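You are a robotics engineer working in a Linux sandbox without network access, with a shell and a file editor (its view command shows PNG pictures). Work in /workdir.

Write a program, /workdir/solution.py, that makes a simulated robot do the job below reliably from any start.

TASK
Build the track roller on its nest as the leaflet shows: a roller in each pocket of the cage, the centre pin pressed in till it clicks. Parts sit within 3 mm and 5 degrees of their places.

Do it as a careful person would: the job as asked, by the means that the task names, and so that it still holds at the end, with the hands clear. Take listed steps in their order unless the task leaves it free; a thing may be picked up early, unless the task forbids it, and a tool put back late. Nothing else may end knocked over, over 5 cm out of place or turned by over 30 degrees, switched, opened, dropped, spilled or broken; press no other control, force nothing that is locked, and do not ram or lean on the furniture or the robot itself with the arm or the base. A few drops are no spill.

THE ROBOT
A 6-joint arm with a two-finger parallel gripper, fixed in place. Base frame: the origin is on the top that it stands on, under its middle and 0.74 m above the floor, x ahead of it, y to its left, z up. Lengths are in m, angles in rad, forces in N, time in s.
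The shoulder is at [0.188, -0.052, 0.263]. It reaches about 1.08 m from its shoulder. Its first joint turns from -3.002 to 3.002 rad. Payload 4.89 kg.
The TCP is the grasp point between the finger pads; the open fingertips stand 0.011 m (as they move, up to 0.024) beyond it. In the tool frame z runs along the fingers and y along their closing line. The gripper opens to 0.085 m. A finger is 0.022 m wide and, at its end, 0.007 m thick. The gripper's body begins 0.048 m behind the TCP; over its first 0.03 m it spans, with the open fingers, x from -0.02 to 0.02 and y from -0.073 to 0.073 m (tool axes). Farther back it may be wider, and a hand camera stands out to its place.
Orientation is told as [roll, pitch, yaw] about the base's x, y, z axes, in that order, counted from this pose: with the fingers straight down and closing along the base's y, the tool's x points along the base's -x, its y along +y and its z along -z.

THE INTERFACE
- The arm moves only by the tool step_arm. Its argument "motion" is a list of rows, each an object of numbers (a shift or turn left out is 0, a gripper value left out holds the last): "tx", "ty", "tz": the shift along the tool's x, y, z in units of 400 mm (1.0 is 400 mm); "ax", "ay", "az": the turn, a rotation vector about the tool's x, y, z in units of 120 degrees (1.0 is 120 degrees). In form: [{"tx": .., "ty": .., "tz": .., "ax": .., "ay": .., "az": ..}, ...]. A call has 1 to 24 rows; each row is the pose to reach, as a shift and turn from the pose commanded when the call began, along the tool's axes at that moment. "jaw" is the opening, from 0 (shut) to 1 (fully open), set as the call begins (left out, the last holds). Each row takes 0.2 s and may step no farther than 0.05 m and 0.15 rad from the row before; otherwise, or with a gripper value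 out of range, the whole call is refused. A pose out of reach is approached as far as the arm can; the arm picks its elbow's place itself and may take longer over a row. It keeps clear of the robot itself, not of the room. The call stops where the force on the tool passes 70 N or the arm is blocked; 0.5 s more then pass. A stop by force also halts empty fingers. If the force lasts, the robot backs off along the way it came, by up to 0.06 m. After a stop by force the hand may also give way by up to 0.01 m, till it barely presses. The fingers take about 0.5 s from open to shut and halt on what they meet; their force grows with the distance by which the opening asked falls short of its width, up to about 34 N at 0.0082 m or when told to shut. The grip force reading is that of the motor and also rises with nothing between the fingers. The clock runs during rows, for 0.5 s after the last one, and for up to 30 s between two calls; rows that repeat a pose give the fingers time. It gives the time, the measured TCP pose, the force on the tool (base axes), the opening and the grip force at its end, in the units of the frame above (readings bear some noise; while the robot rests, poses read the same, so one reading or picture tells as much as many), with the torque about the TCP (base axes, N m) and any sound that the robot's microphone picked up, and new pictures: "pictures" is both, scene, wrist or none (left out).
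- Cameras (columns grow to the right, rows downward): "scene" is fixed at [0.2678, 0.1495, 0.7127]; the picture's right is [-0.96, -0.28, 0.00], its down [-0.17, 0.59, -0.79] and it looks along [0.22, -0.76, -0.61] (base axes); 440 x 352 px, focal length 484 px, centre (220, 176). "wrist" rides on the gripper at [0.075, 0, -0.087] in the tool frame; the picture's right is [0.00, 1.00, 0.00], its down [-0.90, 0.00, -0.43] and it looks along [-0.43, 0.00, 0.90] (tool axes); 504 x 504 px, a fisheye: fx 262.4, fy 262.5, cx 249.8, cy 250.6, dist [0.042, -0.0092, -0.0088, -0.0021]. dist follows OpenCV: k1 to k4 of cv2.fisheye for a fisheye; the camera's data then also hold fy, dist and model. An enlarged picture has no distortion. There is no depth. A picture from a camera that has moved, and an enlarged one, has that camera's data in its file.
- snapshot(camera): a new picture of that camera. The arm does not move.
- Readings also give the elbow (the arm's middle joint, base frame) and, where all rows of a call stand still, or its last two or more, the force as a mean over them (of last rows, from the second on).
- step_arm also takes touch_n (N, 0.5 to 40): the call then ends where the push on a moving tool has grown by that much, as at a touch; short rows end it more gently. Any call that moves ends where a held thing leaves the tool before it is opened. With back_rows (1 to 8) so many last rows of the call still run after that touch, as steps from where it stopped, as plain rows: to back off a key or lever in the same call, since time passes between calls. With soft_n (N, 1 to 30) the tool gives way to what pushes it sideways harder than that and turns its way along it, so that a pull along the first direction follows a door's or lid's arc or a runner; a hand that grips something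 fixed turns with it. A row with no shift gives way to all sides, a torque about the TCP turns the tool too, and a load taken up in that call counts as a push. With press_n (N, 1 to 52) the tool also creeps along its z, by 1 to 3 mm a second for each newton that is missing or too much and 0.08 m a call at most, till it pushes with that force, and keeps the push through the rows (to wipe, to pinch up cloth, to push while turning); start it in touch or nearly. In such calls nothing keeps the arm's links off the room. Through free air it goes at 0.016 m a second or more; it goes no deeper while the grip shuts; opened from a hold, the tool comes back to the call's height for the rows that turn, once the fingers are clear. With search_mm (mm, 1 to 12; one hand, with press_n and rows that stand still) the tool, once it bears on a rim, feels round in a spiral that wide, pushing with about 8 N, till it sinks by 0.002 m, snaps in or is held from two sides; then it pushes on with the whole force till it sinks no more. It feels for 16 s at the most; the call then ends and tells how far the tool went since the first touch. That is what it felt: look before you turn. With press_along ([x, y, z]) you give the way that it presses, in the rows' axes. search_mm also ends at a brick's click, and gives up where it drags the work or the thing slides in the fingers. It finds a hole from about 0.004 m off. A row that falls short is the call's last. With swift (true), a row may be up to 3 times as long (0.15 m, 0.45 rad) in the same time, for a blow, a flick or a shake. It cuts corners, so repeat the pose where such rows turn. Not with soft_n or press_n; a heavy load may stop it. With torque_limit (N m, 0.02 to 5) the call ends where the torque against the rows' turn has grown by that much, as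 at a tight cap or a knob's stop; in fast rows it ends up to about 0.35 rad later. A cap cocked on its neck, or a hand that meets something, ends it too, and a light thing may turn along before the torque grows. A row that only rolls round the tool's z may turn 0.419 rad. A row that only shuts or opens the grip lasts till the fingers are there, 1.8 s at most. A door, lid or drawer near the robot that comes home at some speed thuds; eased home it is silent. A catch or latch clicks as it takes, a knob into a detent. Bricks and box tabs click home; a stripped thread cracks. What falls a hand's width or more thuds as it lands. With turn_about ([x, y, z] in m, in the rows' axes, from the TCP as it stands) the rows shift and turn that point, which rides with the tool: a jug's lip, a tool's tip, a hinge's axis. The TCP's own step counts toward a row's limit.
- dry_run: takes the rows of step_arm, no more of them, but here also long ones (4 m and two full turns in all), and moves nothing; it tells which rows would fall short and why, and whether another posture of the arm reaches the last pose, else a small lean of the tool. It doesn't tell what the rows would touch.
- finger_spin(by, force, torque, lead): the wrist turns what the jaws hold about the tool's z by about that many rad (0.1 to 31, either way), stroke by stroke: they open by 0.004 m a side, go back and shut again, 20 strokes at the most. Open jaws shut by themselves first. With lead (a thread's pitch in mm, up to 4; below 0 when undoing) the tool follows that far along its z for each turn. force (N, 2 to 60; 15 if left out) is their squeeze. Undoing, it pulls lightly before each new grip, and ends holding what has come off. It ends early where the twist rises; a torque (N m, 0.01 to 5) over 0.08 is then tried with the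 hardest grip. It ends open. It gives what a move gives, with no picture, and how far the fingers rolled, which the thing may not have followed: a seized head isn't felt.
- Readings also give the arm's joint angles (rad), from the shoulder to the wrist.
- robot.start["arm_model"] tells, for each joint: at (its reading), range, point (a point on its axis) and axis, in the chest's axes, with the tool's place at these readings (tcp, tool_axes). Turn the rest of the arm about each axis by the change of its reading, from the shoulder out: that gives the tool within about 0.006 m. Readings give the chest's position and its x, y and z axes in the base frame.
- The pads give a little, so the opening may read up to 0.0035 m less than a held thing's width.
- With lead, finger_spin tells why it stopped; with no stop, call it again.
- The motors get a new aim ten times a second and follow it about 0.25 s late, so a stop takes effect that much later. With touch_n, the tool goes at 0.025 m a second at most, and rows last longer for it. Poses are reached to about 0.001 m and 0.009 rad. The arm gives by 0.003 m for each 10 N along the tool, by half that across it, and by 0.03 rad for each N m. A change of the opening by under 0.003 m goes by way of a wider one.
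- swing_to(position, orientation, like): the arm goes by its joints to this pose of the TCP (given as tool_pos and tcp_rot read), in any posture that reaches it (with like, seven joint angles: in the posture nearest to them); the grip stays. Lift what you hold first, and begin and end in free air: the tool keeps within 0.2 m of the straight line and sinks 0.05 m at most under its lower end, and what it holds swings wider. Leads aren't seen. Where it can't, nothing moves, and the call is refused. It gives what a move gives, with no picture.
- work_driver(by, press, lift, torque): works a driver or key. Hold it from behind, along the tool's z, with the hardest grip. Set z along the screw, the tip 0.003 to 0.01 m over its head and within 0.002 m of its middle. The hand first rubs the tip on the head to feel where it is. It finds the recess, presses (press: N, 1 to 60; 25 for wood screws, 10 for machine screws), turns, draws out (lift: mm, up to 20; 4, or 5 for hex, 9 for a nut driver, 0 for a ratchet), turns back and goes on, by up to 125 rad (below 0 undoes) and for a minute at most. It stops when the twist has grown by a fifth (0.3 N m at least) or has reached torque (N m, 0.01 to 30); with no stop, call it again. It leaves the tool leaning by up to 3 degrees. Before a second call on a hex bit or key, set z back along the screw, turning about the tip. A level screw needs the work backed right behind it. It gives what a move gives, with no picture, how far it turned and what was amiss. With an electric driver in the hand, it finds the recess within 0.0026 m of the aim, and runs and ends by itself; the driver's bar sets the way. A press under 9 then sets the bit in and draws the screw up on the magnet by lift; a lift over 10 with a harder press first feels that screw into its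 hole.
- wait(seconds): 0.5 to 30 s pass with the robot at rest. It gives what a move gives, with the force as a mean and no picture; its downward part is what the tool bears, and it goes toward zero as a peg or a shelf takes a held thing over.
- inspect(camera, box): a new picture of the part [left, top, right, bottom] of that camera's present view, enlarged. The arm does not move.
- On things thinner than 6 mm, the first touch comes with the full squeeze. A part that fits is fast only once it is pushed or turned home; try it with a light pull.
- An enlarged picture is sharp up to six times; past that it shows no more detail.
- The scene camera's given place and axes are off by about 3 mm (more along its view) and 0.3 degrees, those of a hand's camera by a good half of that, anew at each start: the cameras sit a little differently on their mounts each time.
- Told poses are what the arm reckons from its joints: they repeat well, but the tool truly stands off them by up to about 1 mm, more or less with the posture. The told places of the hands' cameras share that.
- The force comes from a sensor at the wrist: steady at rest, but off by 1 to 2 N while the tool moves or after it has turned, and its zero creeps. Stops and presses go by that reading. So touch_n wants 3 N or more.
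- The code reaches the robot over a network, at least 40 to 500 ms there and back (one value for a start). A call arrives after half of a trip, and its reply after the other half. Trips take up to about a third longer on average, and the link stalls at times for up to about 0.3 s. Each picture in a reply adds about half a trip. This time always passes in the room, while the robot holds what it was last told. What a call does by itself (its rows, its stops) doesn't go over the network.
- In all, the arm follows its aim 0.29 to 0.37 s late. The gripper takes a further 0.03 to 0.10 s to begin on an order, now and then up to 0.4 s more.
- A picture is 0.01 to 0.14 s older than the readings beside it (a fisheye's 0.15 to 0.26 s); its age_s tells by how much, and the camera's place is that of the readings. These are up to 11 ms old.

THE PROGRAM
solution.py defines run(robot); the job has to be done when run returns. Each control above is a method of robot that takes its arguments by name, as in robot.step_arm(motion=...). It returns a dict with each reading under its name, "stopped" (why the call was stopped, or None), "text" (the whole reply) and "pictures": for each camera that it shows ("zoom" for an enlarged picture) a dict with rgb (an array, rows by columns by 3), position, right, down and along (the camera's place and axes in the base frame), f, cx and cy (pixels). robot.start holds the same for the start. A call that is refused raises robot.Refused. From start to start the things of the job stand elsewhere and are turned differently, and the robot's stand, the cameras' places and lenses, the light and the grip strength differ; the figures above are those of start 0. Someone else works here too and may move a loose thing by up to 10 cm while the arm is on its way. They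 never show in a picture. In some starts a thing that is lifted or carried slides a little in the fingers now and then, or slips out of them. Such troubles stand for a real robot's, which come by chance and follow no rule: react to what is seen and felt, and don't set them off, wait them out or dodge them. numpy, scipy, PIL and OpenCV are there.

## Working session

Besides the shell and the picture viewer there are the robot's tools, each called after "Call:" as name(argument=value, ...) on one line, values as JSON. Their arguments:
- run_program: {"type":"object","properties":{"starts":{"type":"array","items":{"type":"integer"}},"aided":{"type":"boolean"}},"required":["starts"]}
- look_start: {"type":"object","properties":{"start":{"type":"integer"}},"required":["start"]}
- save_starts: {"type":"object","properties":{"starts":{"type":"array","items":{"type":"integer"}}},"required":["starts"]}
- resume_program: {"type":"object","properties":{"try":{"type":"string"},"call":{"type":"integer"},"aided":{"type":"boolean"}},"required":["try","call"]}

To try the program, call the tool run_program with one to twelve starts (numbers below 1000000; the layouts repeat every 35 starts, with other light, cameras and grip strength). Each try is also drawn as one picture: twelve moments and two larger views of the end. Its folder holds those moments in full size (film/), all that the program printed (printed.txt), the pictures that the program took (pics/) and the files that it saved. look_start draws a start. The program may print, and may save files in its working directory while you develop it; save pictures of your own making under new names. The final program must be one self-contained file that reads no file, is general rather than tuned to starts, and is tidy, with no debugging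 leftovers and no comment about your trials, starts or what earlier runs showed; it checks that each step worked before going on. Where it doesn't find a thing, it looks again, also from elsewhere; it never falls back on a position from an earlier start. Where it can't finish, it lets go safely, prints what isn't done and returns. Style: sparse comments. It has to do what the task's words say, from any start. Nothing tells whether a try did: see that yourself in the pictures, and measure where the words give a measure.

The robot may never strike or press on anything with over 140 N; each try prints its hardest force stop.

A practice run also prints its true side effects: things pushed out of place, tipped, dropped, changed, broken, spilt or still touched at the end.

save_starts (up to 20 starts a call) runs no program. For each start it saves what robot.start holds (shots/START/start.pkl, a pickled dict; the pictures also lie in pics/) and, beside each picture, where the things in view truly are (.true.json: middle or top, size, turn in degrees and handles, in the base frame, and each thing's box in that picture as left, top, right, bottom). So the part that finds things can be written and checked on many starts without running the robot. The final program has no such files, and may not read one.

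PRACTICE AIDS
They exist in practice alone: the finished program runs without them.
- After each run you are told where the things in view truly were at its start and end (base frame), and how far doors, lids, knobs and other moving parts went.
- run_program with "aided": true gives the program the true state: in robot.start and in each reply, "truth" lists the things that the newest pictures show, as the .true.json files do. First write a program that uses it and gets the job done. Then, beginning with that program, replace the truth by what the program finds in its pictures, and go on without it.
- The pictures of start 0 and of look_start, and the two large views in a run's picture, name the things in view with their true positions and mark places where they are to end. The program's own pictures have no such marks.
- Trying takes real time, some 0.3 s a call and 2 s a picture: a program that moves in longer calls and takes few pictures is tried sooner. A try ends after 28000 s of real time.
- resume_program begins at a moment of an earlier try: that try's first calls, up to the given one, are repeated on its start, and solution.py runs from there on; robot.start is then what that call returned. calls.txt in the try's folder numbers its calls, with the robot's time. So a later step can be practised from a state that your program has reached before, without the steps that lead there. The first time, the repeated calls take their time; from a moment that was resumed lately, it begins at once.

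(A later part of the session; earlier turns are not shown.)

```bash
cd /workdir && ls dev tmp runs | head -150 && wc -l dev/*.py && cat mk.sh
```

```text
dev:
a_vision.py
b_arm.py
c_bench.py
d_job.py
e1.py
e2.py
hook.py
lib0.py
x10.py
x11.py
x3.py
x4.py
x5.py
x6.py
x7.py
x8.py
x9.py
xr.py
z_run.py

runs:
002_start1
004_start4
005_start2
006_start2
007_start0
007_start24
008_start0
008_start16
008_start24
008_start25
008_start30
008_start5
009_start0
009_start24
009_start5
010_start0
010_start16
010_start24
010_start5
011_start0
012_start16
012_start2
012_start25
012_start30
012_start5
012_start9
013_start1
013_start10
013_start3
013_start6
013_start7
013_start8
014_start11
014_start12
014_start13
014_start14
014_start15
014_start17
014_start18
014_start19
014_start20
014_start21
015_start22
015_start23
015_start26
015_start27
015_start28
015_start29
015_start31
015_start32
016_start17
016_start22
016_start23
016_start26
016_start32
016_start33
016_start34
017_start17
018_start26
019_start35
019_start36
019_start37
019_start38
019_start39
019_start40
019_start41
019_start42
019_start43
019_start44
019_start68
019_start69
020_start11
020_start12
020_start14
020_start17
020_start20
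020_start26
020_start34
020_start39
021_start14
022_start0
022_start16
022_start4
022_start7
023_start0
024_start0
025_start0
026_start39
027_start16
027_start22
027_start29
027_start7
028_start46
028_start47
028_start48
028_start49
028_start50
028_start51
028_start52
028_start53
028_start54
029_start17
030_start17
031_start55
031_start56
031_start57
031_start58
031_start59
031_start60
031_start61
031_start62
031_start63
031_start64

tmp:
R0.pkl
R1.pkl
a.png
a22.png
a7.png
c.py
cal2.npy
dev_v1
dev_v2
dev_v3
dev_v4
dev_v5
e.py
   568 dev/a_vision.py
   206 dev/b_arm.py
   393 dev/c_bench.py
   469 dev/d_job.py
    28 dev/e1.py
    43 dev/e2.py
    34 dev/hook.py
    68 dev/lib0.py
    31 dev/x10.py
    14 dev/x11.py
    11 dev/x3.py
    10 dev/x4.py
    16 dev/x5.py
    31 dev/x6.py
    32 dev/x7.py
    39 dev/x8.py
    16 dev/x9.py
    24 dev/xr.py
    10 dev/z_run.py
  2043 total
#!/bin/bash
cd /workdir; cat dev/[a-d]_*.py dev/hook.py dev/${1:-x4}.py > solution.py && python3 -c "import solution"
```

```bash
cd /workdir && cat dev/a_*.py dev/b_*.py
```

```text
"""Builds the track roller on its nest in the order of the leaflet."""
import re
from contextlib import suppress
from itertools import product

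import cv2
import numpy as np
from scipy.optimize import least_squares
from scipy.spatial import Delaunay
from scipy.spatial.transform import Rotation

MM = 1e-3
TURN = 2 * np.pi
UP = np.array([0.0, 0.0, 1.0])
FINGERS_DOWN = np.diag([-1.0, 1.0, -1.0])
FULL_OPENING = 0.085
norm = np.linalg.norm


class Mishap(Exception):
    """A step went wrong and has to be tried again."""


class Slip(Mishap):
    """The held part has left the fingers."""


class GiveUp(Exception):
    """The job cannot go on."""


def unit(v):
    return v / (norm(v, axis=-1, keepdims=True) + 1e-12)


def rot(vector):
    return Rotation.from_rotvec(vector).as_matrix()


def rot_z(angle):
    return rot([0, 0, angle])


def heading(angle):
    return np.stack([np.cos(angle), np.sin(angle), np.zeros_like(angle, float)], -1)


def circle(radius, n=24):
    return radius * heading(np.arange(n) * TURN / n)


def bearing(v):
    return np.arctan2(v[1], v[0])


def wrap(angle, period=TURN):
    return (angle + period / 2) % period - period / 2


def at_height(p, z):
    return np.array([p[0], p[1], z])


def apart(a, b):
    return norm((a - b)[..., :2], axis=-1)


def attitude(yaw, lean=0.0):
    """Tool axes with the camera toward `yaw` and the fingertips leaning out the same way."""
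    return rot_z(yaw + np.pi) @ rot([0, lean, 0]) @ FINGERS_DOWN


def tip_length(opening):
    """How far the fingertips stand beyond the TCP; they swing on parallel links."""
    return 0.0243 - 0.0572 + np.sqrt(0.0572 ** 2 - (opening / 2 - 0.005) ** 2)


# ---------------------------------------------------------------- shapes

class Shape:
    """The edges of a thing and the solids that hide them. Arguments are in mm."""

    def __init__(self, name, radius, height, period=None):
        self.name, self.radius, self.height, self.period = name, radius * MM, height * MM, period
        self.points = self.tangents = self.underside = np.zeros((0, 3))
        self.tubes, self.walls, self.boxes = [], [], []
        self.size = np.hypot(self.radius, self.height / 2)
        self.chance = 0.3 + 1 / radius  # the quality of fit that mere clutter can reach

    def edge(self, points, tangents):
        self.points = np.vstack([self.points, points * MM])
        self.tangents = np.vstack([self.tangents, np.broadcast_to(tangents, points.shape)])
        return self

    def arc(self, r, z, at=(0, 0), span=(0, TURN)):
        n = max(4, int((span[1] - span[0]) * (3 + 0.4 * r)))
        a = span[0] + (np.arange(n) + 0.5) / n * (span[1] - span[0])
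        return self.edge(at_height(at, z) + r * heading(a), heading(a + np.pi / 2))

    def lines(self, corners, spacing):
        for a, b in zip(np.array(corners[:-1], float), np.array(corners[1:], float)):
            n = max(2, int(norm(b - a) / spacing))
            self.edge(a + np.outer((np.arange(n) + 0.5) / n, b - a), unit(b - a))
        return self

    def solid(self, inner, outer, low, high, at=(0, 0)):
        self.tubes.append(np.array([at[0], at[1], inner or -9, outer, low, high]) * MM)
        return self

    def ring(self, inner, outer, low, high, bevel, bore_bevel=0.0, at=(0, 0), foot=None):
        foot = bevel if foot is None else foot
        self.arc(outer - bevel, high, at).arc(outer, high - bevel, at).arc(outer, low + foot, at)
        if inner:
            self.arc(inner + bore_bevel, high, at).arc(inner, high - bore_bevel, at)
        for r in np.linspace(inner + bore_bevel, outer - bevel, int((outer - inner) / 5) + 2):
            self.underside = np.vstack([self.underside, (at_height(at, low) + circle(r, int(r) + 2)) * MM])
        self.walls.append(np.array([at[0], at[1], outer, low + foot, high - bevel]) * MM)
        self.solid(inner + bore_bevel, outer - bevel, low, high, at)
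        return self.solid(inner, outer, low + foot, high - max(bevel, bore_bevel), at)

    def block(self, x, y, high):
        self.boxes.append(np.array([[-x, -y, 0], [x, y, high]]) * MM)
        return self.lines([(-x, -y, high), (x, -y, high), (x, y, high), (-x, y, high), (-x, -y, high)], 3)


PITCH, POCKET = 20.1, 5.35


def cage_shape():
    cage = Shape("roller cage", 24.5, 10, TURN / 8).ring(14.9, 24.4, 0, 2.5, 0.3, 0.7)
    for a in np.arange(8) * TURN / 8:
        turn, centre = rot_z(a + TURN / 16), PITCH * heading(a)
        cage.arc(POCKET, 10, centre, (a + 0.95, a + 2.5)).arc(POCKET, 10, centre, (a - 2.5, a - 0.95))
        cage.lines(np.array([(23.2, -5, 10), (24.2, 0, 10), (23.2, 5, 10)]) @ turn.T, 1.5)
        cage.lines(np.array([(15.7, -3, 10), (15.7, 3, 10)]) @ turn.T, 1.5)
        for x, y, r in ((18.1, 0, 2.3), (21.2, 0, 2.9), (22.4, 2.6, 1.1), (22.4, -2.6, 1.1)):
            cage.solid(0, r, 2.5, 10, turn @ [x, y, 0])
    return cage


def nest_shape():
    nest = Shape("nest", 70, 27.5, np.pi).block(54.8, 44.9, 8.7)
    nest.boxes.append(np.array([[-53, -43, 0], [53, 43, 9.9]]) * MM)
    nest.ring(0, 24, 10, 24, 0.85, foot=0).ring(0, 7.7, 24, 27.5, 1.0, foot=0)
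    for at in ((46, 36), (-46, 36), (46, -36), (-46, -36)):
        nest.arc(1.95, 13.05, at).arc(4.2, 12.3, at).solid(0, 4.2, 10, 12.3, at)
    return nest


def rack_shape():
    rack = Shape("rack", 73, 10, np.pi).block(64, 35, 10)
    for x in (-48, -16, 16, 48):
        rack.arc(5.5, 10, (x, 19)).arc(5.5, 10, (x, -19))
    return rack


def hand_shape(opening):
    hand, half, tip = Shape("hand", 75, 0), opening / 2, tip_length(opening)
    for side in (1, -1):
        for x, y0, y1, z0, z1 in ((0.011, half, half + 0.008, tip - 0.038, tip),
                                  (0.008, half, half + 0.015, tip - 0.038, tip),
                                  (0.015, half, half + 0.03, tip - 0.052, tip - 0.036),
                                  (0.02, 0.6 * half, 0.075, -0.06, tip - 0.05),
                                  (0.036, 0, 0.075, -0.15, -0.058)):
            hand.boxes.append(np.sort([[-x, side * y0, z0], [x, side * y1, z1]], 0))
    return hand


NEST, CAGE, RACK = nest_shape(), cage_shape(), rack_shape()
LEAFLET = Shape("leaflet", 210, 265, TURN).lines([(-210, 0, 2), (210, 0, 2), (210, 152, 265), (-210, 152, 265),
                                                  (-210, 0, 2)], 8)
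BLOCK = Shape("block", 31, 22, TURN / 4).block(22, 22, 22).arc(8.2, 22)
STEPPED = Shape("stepped side plate", 28.5, 10.5).ring(0, 28.5, 0, 8, 0.5).ring(7.9, 14.5, 8, 10.5, 0.7, 0.85, foot=0)
ROLLER = Shape("roller", 5, 18).ring(0, 5, 0, 18, 0.75)
GLEAMS = [Shape("bright band on a lying roller", 5, 18).ring(0, radius, 0, 18, 0.75) for radius in (3.6, 4.2)]
INNER = Shape("inner ring", 14.8, 20).ring(7.95, 14.8, 0, 20, 1.2, 0.85)
OUTER = Shape("outer ring", 30, 22).ring(25.4, 30, 0, 22, 0.65, 1.2)
FLAT = Shape("flat side plate", 28.5, 8).ring(8, 28.5, 0, 8, 0.5, 1.0)
PIN = Shape("centre pin", 12.5, 43.2).ring(0, 12.5, 34, 43.2, 1.2, foot=0).ring(0, 7.7, 0, 35, 1.0)
BOSS_HEIGHT, CAGE_FLOOR, SHANK, BORE = 24 * MM, 2.5 * MM, 33.2 * MM, 25.4 * MM
SAFE_HEIGHT = PIN.height + 0.007
PARTS = [STEPPED, CAGE] + [ROLLER] * 8 + [INNER, OUTER, FLAT, PIN]


class Thing:
    """A shape at a pose; `pos` is the middle of its foot."""

    def __init__(self, shape, pos, axes=np.eye(3), quality=0.0):
        self.shape, self.pos, self.axes = shape, np.array(pos, float), axes
        self.quality, self.evidence = quality, 0.0

    @property
    def middle(self):
        return self.pos + self.axes[:, 2] * self.shape.height / 2

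    @property
    def top(self):
        return self.pos + self.axes[:, 2] * self.shape.height

    @property
    def yaw(self):
        return bearing(self.axes[:, 0])

    @property
    def tilt(self):
        return np.arccos(np.clip(self.axes[2, 2], -1, 1))

    @property
    def margin(self):
        """By how much its fit beats mere clutter; polished flanks show but faintly on a lying part."""
        return self.quality - (min(self.shape.chance, 0.4) if self.tilt > 1.3 else self.shape.chance)

    @property
    def surface(self):
        return self.world(np.vstack([self.shape.points, self.shape.underside]))

    def moved(self, shift=0.0, turn=np.eye(3)):
        pos = self.middle + shift + turn @ (self.pos - self.middle)
        return Thing(self.shape, pos, turn @ self.axes, self.quality)

    def local(self, points):
        return (points - self.pos) @ self.axes

    def world(self, points):
        return points @ self.axes.T + self.pos

    def upright(self):
        return Thing(self.shape, self.middle - self.shape.height / 2 * UP, rot_z(self.yaw), self.quality)

    def overlaps(self, other, depth=MM, hollow=False):
        if self.shape is other.shape and norm(self.middle - other.middle) < self.shape.radius:
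            return True
        return any(a.distance(b.surface, hollow or a.shape is OUTER).min() < -depth
                   or not hollow and a.distance((b.pos + b.middle)[None] / 2, a.shape is OUTER)[0] < -depth
                   for a, b in ((self, other), (other, self)))

    def distance(self, points, hollow=False):
        """How far points lie outside the thing; its bore counts as filled unless it is taken as hollow."""
        p = self.local(points)
        x, y, z = p.T
        if self.shape is LEAFLET:
            solids = [[np.abs(x) - self.shape.radius, 0.5 * z - 0.866 * y, z - self.shape.height]]
        else:
            solids = [np.maximum(low - p, p - high).T for low, high in self.shape.boxes]
            for tx, ty, inner, outer, low, high in self.shape.tubes:
                r = np.hypot(x - tx, y - ty)
                solids.append([np.maximum(r - outer, inner - r if hollow else -1), np.maximum(low - z, z - high)])
        return np.min([norm(np.maximum(s, 0), axis=0) + np.minimum(np.max(s, 0), 0) for s in solids], 0)

    def hides(self, points, eye, margin):
        p = self.local(points)
        d = self.local(eye) - p + 1e-12
        hidden = np.zeros(len(p), bool)
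        for x, y, inner, outer, low, high in self.shape.tubes:
            t = np.clip(np.sort([(low - margin - p[:, 2]) / d[:, 2], (high + margin - p[:, 2]) / d[:, 2]], 0), 0, 1)
            q, e = p[:, :2] - [x, y], d[:, :2]
            closest = np.clip(-(q * e).sum(1) / (e * e).sum(1), *t)
            near, first, last = (norm(q + s[:, None] * e, axis=1) for s in (closest, *t))
            hidden |= (t[0] < t[1]) & (near < outer + margin) & (np.maximum(first, last) > inner - margin)
        for low, high in self.shape.boxes:
            a, b = (low - margin - p) / d, (high + margin - p) / d
            hidden |= np.maximum(np.minimum(a, b).max(1), 0) < np.minimum(np.maximum(a, b).min(1), 1)
        return hidden

    def edges(self, eye):
        """Points and tangents, in the thing's frame, of the edges that it shows to the eye."""
        points, tangents = [self.shape.points], [self.shape.tangents]
        for x, y, r, low, high in self.shape.walls:
            z = np.arange(low + 0.7 * MM, high - 0.5 * MM, 1.5 * MM)
            to_eye = self.local(eye)[:2] - [x, y]
            if norm(to_eye) > 1.5 * r:
                for side in (1, -1):
                    a = bearing(to_eye) + side * np.arccos(r / norm(to_eye))
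                    points.append([x, y, 0] + r * heading(a) + np.outer(z, UP))
                    tangents.append(np.tile(UP, (len(z), 1)))
        points, tangents = np.vstack(points), np.vstack(tangents)
        seen = ~self.hides(self.world(points), eye, -0.05 * MM)
        return points[seen], tangents[seen]

    def outline(self, view, others=()):
        points, tangents = self.edges(view.pos)
        world = self.world(points)
        seen = view.sees(world)
        for other in others:
            seen &= ~other.hides(world, view.pos, 0.1 * MM)
        return points[seen], tangents[seen]


# ---------------------------------------------------------------- seeing

def sample(image, uv):
    flat = uv.reshape(-1, 2).astype(np.float32)
    rows = np.pad(flat, ((0, -len(flat) % 1024 or 1024), (0, 0))).reshape(-1, 1024, 2)
    values = cv2.remap(image, rows, None, cv2.INTER_LINEAR, borderMode=cv2.BORDER_REPLICATE)
    return values.reshape((-1,) + image.shape[2:])[:len(flat)].reshape(uv.shape[:-1] + image.shape[2:])


def edge_field(image, blur):
    """Direction of the edges as a doubled angle; its length saturates with their contrast."""
    smooth = cv2.GaussianBlur(image, (0, 0), blur)
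    gx, gy = cv2.Sobel(smooth, -1, 1, 0) / 8, cv2.Sobel(smooth, -1, 0, 1) / 8
    xx, yy, xy = (cv2.transform(g, np.ones((1, 3))) for g in (gx * gx, gy * gy, gx * gy))
    field = np.dstack([xx - yy, 2 * xy]) / (xx + yy + np.float32(100 / (blur ** 2 + 1)))[..., None]
    field[[0, -1]] = field[:, [0, -1]] = 0
    return field


class View:
    """A picture with its camera, at the told pose unless a better one is given."""

    def __init__(self, picture, pose=None, hand=None):
        self.image, self.hand = picture["rgb"].astype(np.float32), hand
        u, _, v = np.linalg.svd(np.array([picture[k] for k in ("right", "down", "along")], float).T)
        self.pos, self.axes = self.given = pose or (np.array(picture["position"], float), u @ v)
        self.focal = np.array([picture["f"], picture.get("fy", picture["f"])])
        self.centre = np.array([picture["cx"], picture["cy"]]) - 0.5
        self.size = np.array(self.image.shape[1::-1])
        self.fisheye = np.r_[picture["dist"][::-1], 1] if picture.get("model") == "fisheye" else None
        self.mask, self.fields = np.ones(self.image.shape[:2], np.float32), {}

    def remount(self, mount):
        """Shifts and turns the camera, in its own axes, from the pose that was given."""
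        self.pos, self.axes = self.given[0] + self.given[1] @ mount[:3], self.given[1] @ rot(mount[3:])

    def project(self, points):
        q = (points - self.pos) @ self.axes
        if self.fisheye is None:
            scale = 1 / np.maximum(q[..., 2], 1e-3)
        else:
            r = np.hypot(q[..., 0], q[..., 1]) + 1e-12
            angle = np.minimum(np.arctan2(r, q[..., 2]), 1.4)
            scale = angle * np.polyval(self.fisheye, angle ** 2) / r
        return q[..., :2] * scale[..., None] * self.focal + self.centre

    def sees(self, points):
        uv = self.project(points)
        seen = ((uv > 3) & (uv < self.size - 4)).all(1)
        if self.fisheye is not None:
            seen &= norm(uv - self.centre, axis=1) < 0.56 * self.size[0]
        if self.hand:
            seen &= ~self.hand.hides(points, self.pos, 0.3 * MM)
        return seen

    def pixel(self, point):
        """The width that a pixel covers at this point."""
        return norm(point - self.pos) / self.focal[0]

    def normals(self, thing, points, tangents):
        uv = self.project(thing.world(points))
        along = unit(self.project(thing.world(points + tangents * 1e-4)) - uv)
        return uv, along[:, ::-1] * [1, -1]

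    def tone(self, points, mix=(1, 0, -1)):
        """How much more red than blue, or of another mix of the colours, the picture shows at these points."""
< truncated lines 355-497 >
... and any_turn:
        turns = np.arange(-0.5, 0.5, 1.6 * step / thing.shape.radius / thing.shape.period) * thing.shape.period
    thing = search(view, thing, span, step, turns, others)
    if step > 0.9 * MM:
        turns = np.arange(-2, 3) * 0.5 * step / thing.shape.radius if thing.shape.period else (0.0,)
        thing = search(view, thing, 2 * step, 0.6 * MM, turns, others)
    return refine(view, thing, others=others)


def scan(view, thing, span, turns=(0.0,)):
    """All poses within `span` of a standing thing at which the view shows edges like those of its top."""
    cell, shape = 0.8 * MM, thing.shape
    line = np.arange(-span - shape.radius, span + shape.radius, cell)
    grid = np.stack(np.meshgrid(line, line, [0.0]), -1)[:, :, 0]
    field = edge_field(sample(view.image, view.project(grid + thing.pos + (shape.height - MM) * UP)), 1.0)
    points, tangents = thing.edges(thing.pos + UP)
    top, half, scores = points[:, 2] > shape.height - 5 * MM, int(shape.radius / cell) + 2, []
    for turn in turns:
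        axes = rot_z(turn) @ thing.axes
        x, y, _ = np.rint(axes @ points[top].T / cell).astype(int) + half
        tx, ty, _ = axes @ tangents[top].T
        kernel = np.zeros((2 * half + 1, 2 * half + 1, 2), np.float32)
        np.add.at(kernel, (y, x), np.c_[ty * ty - tx * tx, -2 * tx * ty] / len(x))
        scores.append(sum(cv2.filter2D(field[..., k], -1, kernel[..., k]) for k in (0, 1)))
    score, turn = np.max(scores, 0), np.take(turns, np.argmax(scores, 0))
    peaks = (score == cv2.dilate(score, np.ones((half | 1, half | 1)))) & (score > 0.3) & (norm(grid, axis=2) < span)
    order = np.argsort(-score[peaks])[:40]
    return [thing.moved(shift, rot_z(angle)) for shift, angle in zip(grid[peaks][order], turn[peaks][order])]


def nest_hints(view):
    """Places where the view shows a green patch of the nest's size, best first."""
    cell = 0.004
    grid = np.stack(np.meshgrid(np.arange(-1.1, 1.2, cell), np.arange(-1.1, 1.1, cell), [0.01]), -1)[:, :, 0]
    green = np.log(view.image + 12) @ np.float32([-0.4, 1, -0.6])
    green = sample(np.clip(green - np.median(green), -0.1, 0.15), view.project(grid))
    green = cv2.GaussianBlur(green * view.sees(grid.reshape(-1, 3)).reshape(green.shape), (0, 0), 1.5)

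    def around(radius, n):
        shifts = np.rint(circle(radius, n)[:, :2] / cell).astype(int)
        return np.sort([np.roll(green, shift, (0, 1)) for shift in shifts], 0)

    score, hints = around(0.035, 12)[3:9].mean(0) - around(0.085, 16)[-3:].mean(0), []
    score[np.abs(norm(grid, axis=2) - 0.65) > 0.35] = -1
    for _ in range(4):
        hints.append(grid[np.unravel_index(score.argmax(), score.shape)])
        score[apart(grid, hints[-1]) < 0.1] = -1
    return hints


def calibrate(views, nests):
    """The camera's mount and the nest's pose that agree with all views of it, and the misfit in pixels."""
    guess = Thing(NEST, at_height(np.mean([n.pos for n in nests], 0), 0), rot_z(nests[-1].yaw))
    spread = np.r_[[3 * MM] * 3, [0.006] * 3, 0.02, 0.02, 0.1 * MM, 0.002, 0.002, 0.1]

    def misfit(x):
        nest, errors = guess.moved(x[6:9], rot(x[9:])), [3 * x / spread]
        for edges, (target, weight) in zip(found, matches):
            edges.view.remount(x[:6])
            errors.append((edges.offset(nest) - target) * np.sqrt(weight))
        return np.concatenate(errors)

    x = np.zeros(12)
    for _ in range(3):
        found = [Edges(view, nest, MM) for view, nest in zip(views, nests)]
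        matches = [edges.match(nest, 1.3) for edges, nest in zip(found, nests)]
        x = least_squares(misfit, x, x_scale=spread).x
        error = np.sqrt(np.mean(misfit(x) ** 2))
        nests = [refine(view, guess.moved(x[6:9], rot(x[9:])), 0.5 * MM) for view in views]
    return x[:6], guess.moved(x[6:9], rot_z(x[11])), error


# ---------------------------------------------------------------- the arm

class Kinematics:
    """Elbow-up, wrist-down solutions, with link lengths read from the arm's model."""
    LOW = np.array([-2.9, -1.5, 0.2, -1.0, 0.5, -2.93])
    HIGH = np.array([2.9, 1.9, 2.75, 4.6, 2.65, 2.93])

    def __init__(self, start):
        model = start["arm_model"]
        point, axis, tcp = np.array(model["point"]), np.array(model["axis"]), np.array(model["tcp"])
        self.shoulder = point[0] + start["chest position"]
        self.upper = norm(np.cross(point[3] - point[1], axis[1]))
        self.fore = norm(np.cross(point[4] - point[3], axis[1]))
        self.side = (point[5] - point[0]) @ axis[1]
        self.wrist = (point[5] - point[6]) @ axis[5]
        self.hand = (tcp - point[5]) @ axis[6]

    def joints(self, pos, axes):
        """The six joint angles for a tool pose, or None if it is out of reach."""
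        z = axes[:, 2]
        wrist = pos - self.hand * z - self.shoulder
        if norm(wrist[:2]) < 1.3 * self.side:
            return None
        swing = bearing(wrist) - np.arcsin(self.side / norm(wrist[:2]))
        out, left = heading(swing), heading(swing + np.pi / 2)
        link = unit(np.cross(z, left))
        r, h = (wrist - self.wrist * link) @ out, wrist[2] - self.wrist * link[2]
        bend = (r * r + h * h - self.upper ** 2 - self.fore ** 2) / (2 * self.upper * self.fore)
        if abs(bend) > 1:
            return None
        elbow = np.arccos(bend)
        lift = np.arctan2(r, h) - np.arctan2(self.fore * np.sin(elbow), self.upper + self.fore * bend)
        return np.array([swing, lift, elbow, lift + elbow + np.arctan2(link[2], link @ out),
                         np.arccos(z @ left), np.arctan2(link @ axes[:, 1], -link @ axes[:, 0])])

    def reaches(self, pos, axes):
        q = self.joints(pos, axes)
        return q is not None and (q > self.LOW).all() and (q < self.HIGH).all()

    def chain(self, q):
        """The elbow, the forearm's end, the wrist's two joints, and the tool's pose."""
        out, left = heading(q[0]), heading(q[0] + np.pi / 2)
        elbow = self.shoulder + self.upper * (np.sin(q[1]) * out + np.cos(q[1]) * UP)
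        end = elbow + self.fore * (np.sin(q[1] + q[2]) * out + np.cos(q[1] + q[2]) * UP)
        link = np.cos(q[3] - q[1] - q[2]) * out + np.sin(q[3] - q[1] - q[2]) * UP
        z = np.sin(q[4]) * np.cross(left, link) + np.cos(q[4]) * left
        axes = np.array([-link, np.cross(link, z), z]).T @ rot_z(q[5])
        first = end + self.side * left
        second = first + self.wrist * link
        return elbow, end, first, second, second + self.hand * z, axes

    def spheres(self, pos, axes, opening):
        """Centres and radii of balls that cover the hand, its camera, the wrist and the forearm."""
        half, tip = opening / 2, tip_length(opening)
        finger = [(x, half + y, tip - z, 0) for x in (-0.011, 0, 0.011) for y in (0, 0.008) for z in (0, 0.018, 0.036)]
        finger += [(x, half + 0.014, tip - z, 0) for x in (-0.007, 0, 0.007) for z in (0.002, 0.02)]
        finger += [(0, half + 0.014, tip - 0.048, 0.017), (0, 0.4 * half + 0.036, tip - 0.068, 0.021),
                   (0, 0.055, -0.075, 0.021)]
        body = [(0, 0, -0.09, 0.042), (0, 0, -0.14, 0.045), (0, 0, -0.19, 0.045), (0, 0, -0.28, 0.05),
                (0.08, 0, -0.1, 0.03), (0.05, 0, -0.125, 0.025)]
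        balls = np.vstack([finger, np.multiply(finger, [1, -1, 1, 1]), body])
        balls[:, :3] = balls[:, :3] @ axes.T + pos
        elbow, end, first, second = self.chain(self.joints(pos, axes))[:4]
        for a, b, shares, radius in ((elbow, end, np.linspace(0.3, 1, 8), 0.068),
                                     (end, first, np.linspace(-0.25, 1, 5), 0.057),
                                     (first, second, np.linspace(-0.3, 1, 4), 0.052)):
            balls = np.vstack([balls, np.c_[a + np.outer(shares, b - a), np.full(len(shares), radius)]])
        return balls[:, :3], balls[:, 3]


class Arm:
    """Moves the tool to poses in the base frame and takes pictures."""

    def __init__(self, robot):
        self.robot, self.model = robot, Kinematics(robot.start)
        self.held, self.grip, self.clicked = None, 0.0, False
        self.read(robot.start)
        self.aim, self.aim_axes = self.pos, self.axes
        self.lens = robot.start["pictures"].get("wrist") or robot.snapshot(camera="wrist")["pictures"]["wrist"]
        view = View(self.lens)
        self.camera, self.camera_axes = (view.pos - self.pos) @ self.axes, self.axes.T @ view.axes

    def read(self, reply):
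        self.pos = np.array(reply["tool_pos"])
        self.axes = Rotation.from_euler("xyz", reply["tcp_rot"]).as_matrix() @ FINGERS_DOWN
        self.opening, self.stopped = reply["opening"], reply["stopped"] or ""
        self.clicked |= bool(re.search("heard:.*(click|snap)", reply["text"]))

    def follow(self, poses, **options):
        """Runs one row for each pose; tells whether the robot stopped short."""
        for first in range(0, len(poses), 24):
            rows, batch = [], poses[first:first + 24]
            for pos, axes in batch:
                turn = Rotation.from_matrix(self.aim_axes.T @ axes).as_rotvec() / (TURN / 3)
                values = np.r_[(pos - self.aim) @ self.aim_axes / 0.4, turn].tolist()
                rows.append(dict(zip(("tx", "ty", "tz", "ax", "ay", "az"), values)))
            reply = self.robot.step_arm(motion=rows, **options)
            self.read(reply)
            way = unit(batch[-1][0] - self.aim)
            self.aim, self.aim_axes = batch[-1]
            if self.stopped:
                self.aim = self.aim + way * ((self.pos - self.aim) @ way)
            if norm(self.pos - self.aim) > 2.5 * MM or norm(self.axes - self.aim_axes) > 0.03:
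                self.aim, self.aim_axes = self.pos, self.axes
                self.stopped = self.stopped or "".join(re.findall("out of reach", reply["text"]))
            if self.held and ("left the tool" in self.stopped or self.opening < 0.3 * self.grip):
                name, self.held = self.held.shape.name, None
                raise Slip(f"the {name} slipped out")
            if self.stopped:
                return True
        return False

    def line(self, pos, axes=None, stride=0.02):
        axes = self.aim_axes if axes is None else axes
        turn = Rotation.from_matrix(axes @ self.aim_axes.T).as_rotvec()
        n = int(max(norm(pos - self.aim) / stride, norm(turn) / 0.12)) + 1
        return [(self.aim + s * (pos - self.aim), rot(s * turn) @ self.aim_axes) for s in np.arange(1, n + 1) / n]

    def move(self, pos, axes=None, stride=0.02, rest=0, **options):
        poses = self.line(pos, axes, stride)
        return self.follow(poses + poses[-1:] * rest, **options)

    def jaw(self, opening):
        self.move(self.aim, rest=1, jaw=float(np.clip(opening / FULL_OPENING, 0, 1)))

    def shut_on(self, width):
        """Grips a part. The fingertips sink as they shut, so a wide part is first felt for."""
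        if width > 0.04:
            self.jaw(width - 6 * MM)
            if self.opening < width - 4.8 * MM:
                return False
        if self.move(self.aim, rest=2, jaw=0.0):
            self.jaw(0)
        return self.opening < width + 2 * MM

    def feel(self, z, stride=MM, force=5):
        """Goes straight down to height z or to a touch; tells whether it touched."""
        return self.move(at_height(self.aim, z), stride=stride, touch_n=force)

    def settle(self, pos, axes, point):
        """Comes in afresh till a point of the tool stands true, as the joints stick on small corrections."""
        bias = np.zeros(3)
        for attempt in range(8):
            path = np.array([[3, 0, 5], [3, 0, 5], [1.5, 0, 4], [0, 0, 3], [0, 0, 1.5], [0, 0, 0]]) * MM
            self.follow([(pos + bias + step, axes) for step in path])
            error = at_height(self.pos + self.axes @ point - pos - axes @ point, 0)
            if norm(error) < (0.2 + 0.03 * attempt) * MM:
                break
            bias -= error * (0.5 if attempt else 0.9)
        note("settle", attempt, error * 1e3, bias * 1e3)

    def hold(self, part):
        """Notes how a part sits in the fingers."""
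        self.held = Thing(part.shape, (part.pos - self.pos) @ self.axes, self.axes.T @ part.axes, part.quality)
        self.grip = self.opening

    def load(self, pos, axes):
        """The held part as it stands with the tool at this pose."""
        return Thing(self.held.shape, pos + axes @ self.held.pos, axes @ self.held.axes, self.held.quality)

    def rise(self, height):
        self.move(self.aim + height * UP, stride=0.006)

    def rise_clear(self):
        self.rise(max(0.025, SAFE_HEIGHT + tip_length(0) - self.aim[2]))

    def release(self):
        self.held = None
        self.jaw(self.opening + 0.009)
        self.rise_clear()

    def route(self, pos, axes, height, stride=0.04):
        """Rows that rise to `height`, swing over by the joints and come down; None if out of reach."""
        ends = [(at_height(p, max(p[2], height)), a) for p, a in ((self.aim, self.aim_axes), (pos, axes))]
        start, goal = (self.model.joints(*end) for end in ends)
        if start is None or goal is None:
            return None
        fine = [self.model.chain(start + s * (goal - start))[4:] for s in np.linspace(0, 1, 13)]
        n = int(12 * max(max(norm(a[0] - b[0]) / stride, norm(a[1] - b[1]) / 0.19) for a, b in zip(fine, fine[1:]))) + 1
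        poses = [self.model.chain(start + s * (goal - start))[4:] for s in np.r_[(np.arange(n) + 0.5) / n, 1]]
        rise, fall = (np.linspace(a, b, int(np.ceil(norm(a - b) / 0.025)) + 1)[1:]
                      for a, b in ((self.aim, ends[0][0]), (ends[1][0], pos)))
        return [(p, self.aim_axes) for p in rise] + poses + [(p, axes) for p in fall]

    def camera_pose(self):
        return self.pos + self.axes @ self.camera, self.axes @ self.camera_axes

    def view(self, picture):
        return View(picture, self.camera_pose(), Thing(hand_shape(self.opening), self.pos, self.axes))

    def look(self):
        return self.view(self.robot.snapshot(camera="wrist")["pictures"]["wrist"])

    def zoom(self, point, radius):
        """An enlarged picture of what lies within `radius` of a point."""
        lens = View(self.lens, self.camera_pose())
        x, y, z = (point - lens.pos) @ lens.axes
        spread = np.array([-1, 1]) * max(0.15, np.arctan(radius / norm([x, y, z])))
        across, down = (np.tan(np.clip(np.arctan2(s, z) + spread, -1, 1)) for s in (x, y))
        corners = lens.project(np.stack(np.meshgrid(across, down, [1.0]), -1)[:, :, 0] @ lens.axes.T + lens.pos)
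        low = np.clip([corners[:, 0, 0].max(), corners[0, :, 1].max()], 0, lens.size - 40)
        high = np.clip([corners[:, 1, 0].min(), corners[1, :, 1].min()], low + 40, lens.size)
        reply = self.robot.inspect(camera="wrist", box=np.r_[low, high].astype(int).tolist())
        return self.view(reply["pictures"]["zoom"])
```

```bash
cd /workdir && sed -n 350,500p dev/a_vision.py
```

```text
        along = unit(self.project(thing.world(points + tangents * 1e-4)) - uv)
        return uv, along[:, ::-1] * [1, -1]

    def tone(self, points, mix=(1, 0, -1)):
        """How much more red than blue, or of another mix of the colours, the picture shows at these points."""
        return np.median(np.log(sample(self.image, self.project(points)) + 12) @ mix)

    def shows(self, thing):
        return len(thing.outline(self)[0]) > 0.6 * len(thing.edges(self.pos)[0])

    def field(self, blur):
        if blur not in self.fields:
            self.fields[blur] = edge_field(self.image, blur) * self.mask[..., None]
        return self.fields[blur]

    def ignore(self, things):
        """Blanks out the edges that these things account for."""
        self.mask, self.fields = np.ones_like(self.mask), {}
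        for thing in things:
            points, tangents = thing.outline(self, [t for t in things if t.top[2] > thing.top[2] + MM
                                                    and apart(t.middle, thing.middle) < t.shape.radius])
            ends = self.project(thing.world(points[:, None] + tangents[:, None] * [[-1.7 * MM], [1.7 * MM]]))
            width = int(1.2 * MM / self.pixel(thing.middle)) + 2
            cv2.polylines(self.mask, list(np.rint(ends).astype(np.int32)), False, 0, width)

    def blank(self, points):
        """Blanks out all that lies between these points."""
        self.fields, ahead = {}, points[(points - self.pos) @ self.axes[:, 2] > 0.02]
        if len(ahead) > 2:
            cv2.fillConvexPoly(self.mask, cv2.convexHull(np.rint(self.project(ahead)).astype(np.int32)), 0)


def best_first(things):
    return sorted(things, key=lambda thing: -thing.quality)


def search(view, thing, span, step, turns=(0.0,), others=()):
    """The pose within `span` of the thing, on its level, at which its outline meets most edges."""
    field = view.field(max(0.7, round(0.6 * step / view.pixel(thing.middle), 1)))
    line = np.arange(-round(span / step), round(span / step) + 1) * step
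    shifts = np.stack(np.meshgrid(line, line, [0.0]), -1).reshape(-1, 3)
    shifts = shifts[norm(shifts, axis=1) <= span + step / 2]
    best = Thing(thing.shape, thing.pos, thing.axes)
    for turn in turns:
        turned = thing.moved(turn=rot_z(turn))
        points, tangents = turned.outline(view, others)
        if len(points) < 12:
            continue
        thin = slice(None, None, len(points) // 200 + 1)
        nx, ny = view.normals(turned, points[thin], tangents[thin])[1].T
        found = sample(field, view.project(turned.world(points[thin]) + shifts[:, None]))
        score = (found[..., 0] @ (nx * nx - ny * ny) + found[..., 1] @ (2 * nx * ny)) / len(nx)
        if score.max() > best.quality:
            best = turned.moved(shifts[score.argmax()])
            best.quality = score.max()
    return best


class Edges:
    """The sharp edges that a view shows on both sides of a thing's outline."""
    STEP = 0.25

    def __init__(self, view, thing, span, others=()):
        self.view = view
        self.points, tangents = thing.outline(view, others)
        self.uv, self.normal = view.normals(thing, self.points, tangents)
        self.half = int((span / view.pixel(thing.middle) * 1.4 + 3) / self.STEP)
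        self.offsets = np.arange(-self.half, self.half + 1) * self.STEP
        smooth = cv2.GaussianBlur(view.image, (0, 0), 0.7)
        across, along = self.normal[:, None], self.normal[:, None, ::-1] * [1, -1]
        uv = self.uv[:, None] + across * self.offsets[:, None]
        slope = norm(sum(sample(smooth, uv + k * along + 0.75 * across) - sample(smooth, uv + k * along - 0.75 * across)
                         for k in (-1.5, 0, 1.5)), axis=-1) / 4.5
        peak = (slope > np.roll(slope, 1, 1)) & (slope >= np.roll(slope, -1, 1))
        peak[:, [0, -1]] = False
        self.strength = (peak * slope ** 2 / (slope ** 2 + 25) * sample(view.mask, uv)).astype(np.float32)

    def offset(self, thing):
        return ((self.view.project(thing.world(self.points)) - self.uv) * self.normal).sum(1)

    def match(self, thing, tolerance=1.0):
        """For each point of the outline, the offset of the edge that it meets and how well it does."""
        weight = self.strength * np.exp(-0.5 * ((self.offsets - self.offset(thing)[:, None]) / tolerance) ** 2)
        return self.offsets[weight.argmax(1)], weight.max(1)

    def quality(self, thing):
        """The share of the outline that meets edges; a lying thing has to meet them on all sides."""
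        slack = 0.13 * MM + 0.004 * min(thing.shape.radius, 0.03)
        met = self.match(thing, max(1.0, slack / self.view.pixel(thing.middle)))[1]
        if thing.tilt < 0.8:
            return met.mean()
        outward = self.normal * np.sign(((self.uv - self.view.project(thing.middle)) * self.normal).sum(1))[:, None]
        side = outward @ outward.T > 0.7
        return np.average(np.sqrt(side @ met / side.sum(1).clip(1)), weights=1 / (side.sum(1) + 5)) ** 2

    def rate(self, thing, shifts, ways):
        """How well the outline meets edges after each of these small shifts along `ways`."""
        rates = np.array([(self.offset(thing.moved(way * 1e-4)) - self.offset(thing)) / 1e-4 for way in ways])
        width = max(1.0, shifts.max() / 10 / self.view.pixel(thing.middle)) / self.STEP
        kernel = np.exp(-0.5 * (np.arange(-int(3 * width), int(3 * width) + 1) / width) ** 2)
        reward = np.minimum(cv2.filter2D(self.strength, -1, kernel[None], borderType=cv2.BORDER_CONSTANT), 1)
        index = np.rint((self.offset(thing) + shifts @ rates) / self.STEP).astype(int) + self.half
        return reward[np.arange(len(reward)), np.clip(index, 0, 2 * self.half)].sum(1)


LEVEL, SPACE = np.eye(3)[:2], np.eye(3)


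def refine(views, thing, span=1.2 * MM, ways=LEVEL, turns=(), others=()):
    """Fits the outline to one view or several by shifts along `ways` and turns about `turns`."""
    found = [Edges(view, thing, span, others) for view in np.atleast_1d(views)]
    if min(len(edges.points) for edges in found) < 12:
        return Thing(thing.shape, thing.pos, thing.axes)
    widest = max(2.0, 0.5 * span / found[0].view.pixel(thing.middle) * bool(len(turns)))
    turns = list(turns) + [thing.axes[:, 2]] * bool(thing.shape.period)
    moves = np.array([np.r_[w, 0, 0, 0] * MM for w in ways] + [np.r_[0, 0, 0, t] * 0.05 for t in turns])

    def offsets(pose):
        return np.concatenate([edges.offset(pose) for edges in found])

    # Trying all small shifts first keeps a bevel's two edges from being mixed up.
    shifts = np.array(list(product(np.linspace(-span, span, 17), repeat=len(ways))))
    thing = thing.moved(shifts[sum(edges.rate(thing, shifts, ways) for edges in found).argmax()] @ ways)
    for tolerance in np.r_[np.geomspace(widest, 1, int(2 * widest)), 1, 1]:
        now, (target, weight) = offsets(thing), np.hstack([edges.match(thing, tolerance) for edges in found])
        rates = np.array([offsets(thing.moved(m[:3], rot(m[3:]))) - now for m in moves * 0.01]) / 0.01
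        move = np.linalg.solve(rates * weight @ rates.T + np.eye(len(moves)), rates * weight @ (target - now)) @ moves
        thing = thing.moved(move[:3], rot(move[3:]))
    thing.quality = np.mean([edges.quality(thing) for edges in found])
    thing.evidence = thing.quality ** 3 * len(found[0].points)
    return thing


def triangulate(views, thing, span, others=()):
    """Fits an upright thing in each view and puts it where the lines of sight to its top meet."""
    fits = [refine(view, thing, span, others=others) for view in views]
    weights = [1.001 * np.eye(3) - np.outer(*[unit(fit.top - view.pos)] * 2) for view, fit in zip(views, fits)]
    top = np.linalg.solve(sum(weights), sum(weight @ fit.top for weight, fit in zip(weights, fits)))
    thing = fits[-1].moved(top - fits[-1].top)
    thing.quality = np.mean([fit.quality for fit in fits])
    return thing


def locate(view, thing, span, any_turn=True, others=()):
    """Finds a thing that stands within `span` of where it is thought to be."""
    step = max(0.6 * MM, span / 14)
    turns = (0.0,)
    if thing.shape.period and any_turn:
        turns = np.arange(-0.5, 0.5, 1.6 * step / thing.shape.radius / thing.shape.period) * thing.shape.period
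    thing = search(view, thing, span, step, turns, others)
    if step > 0.9 * MM:
```

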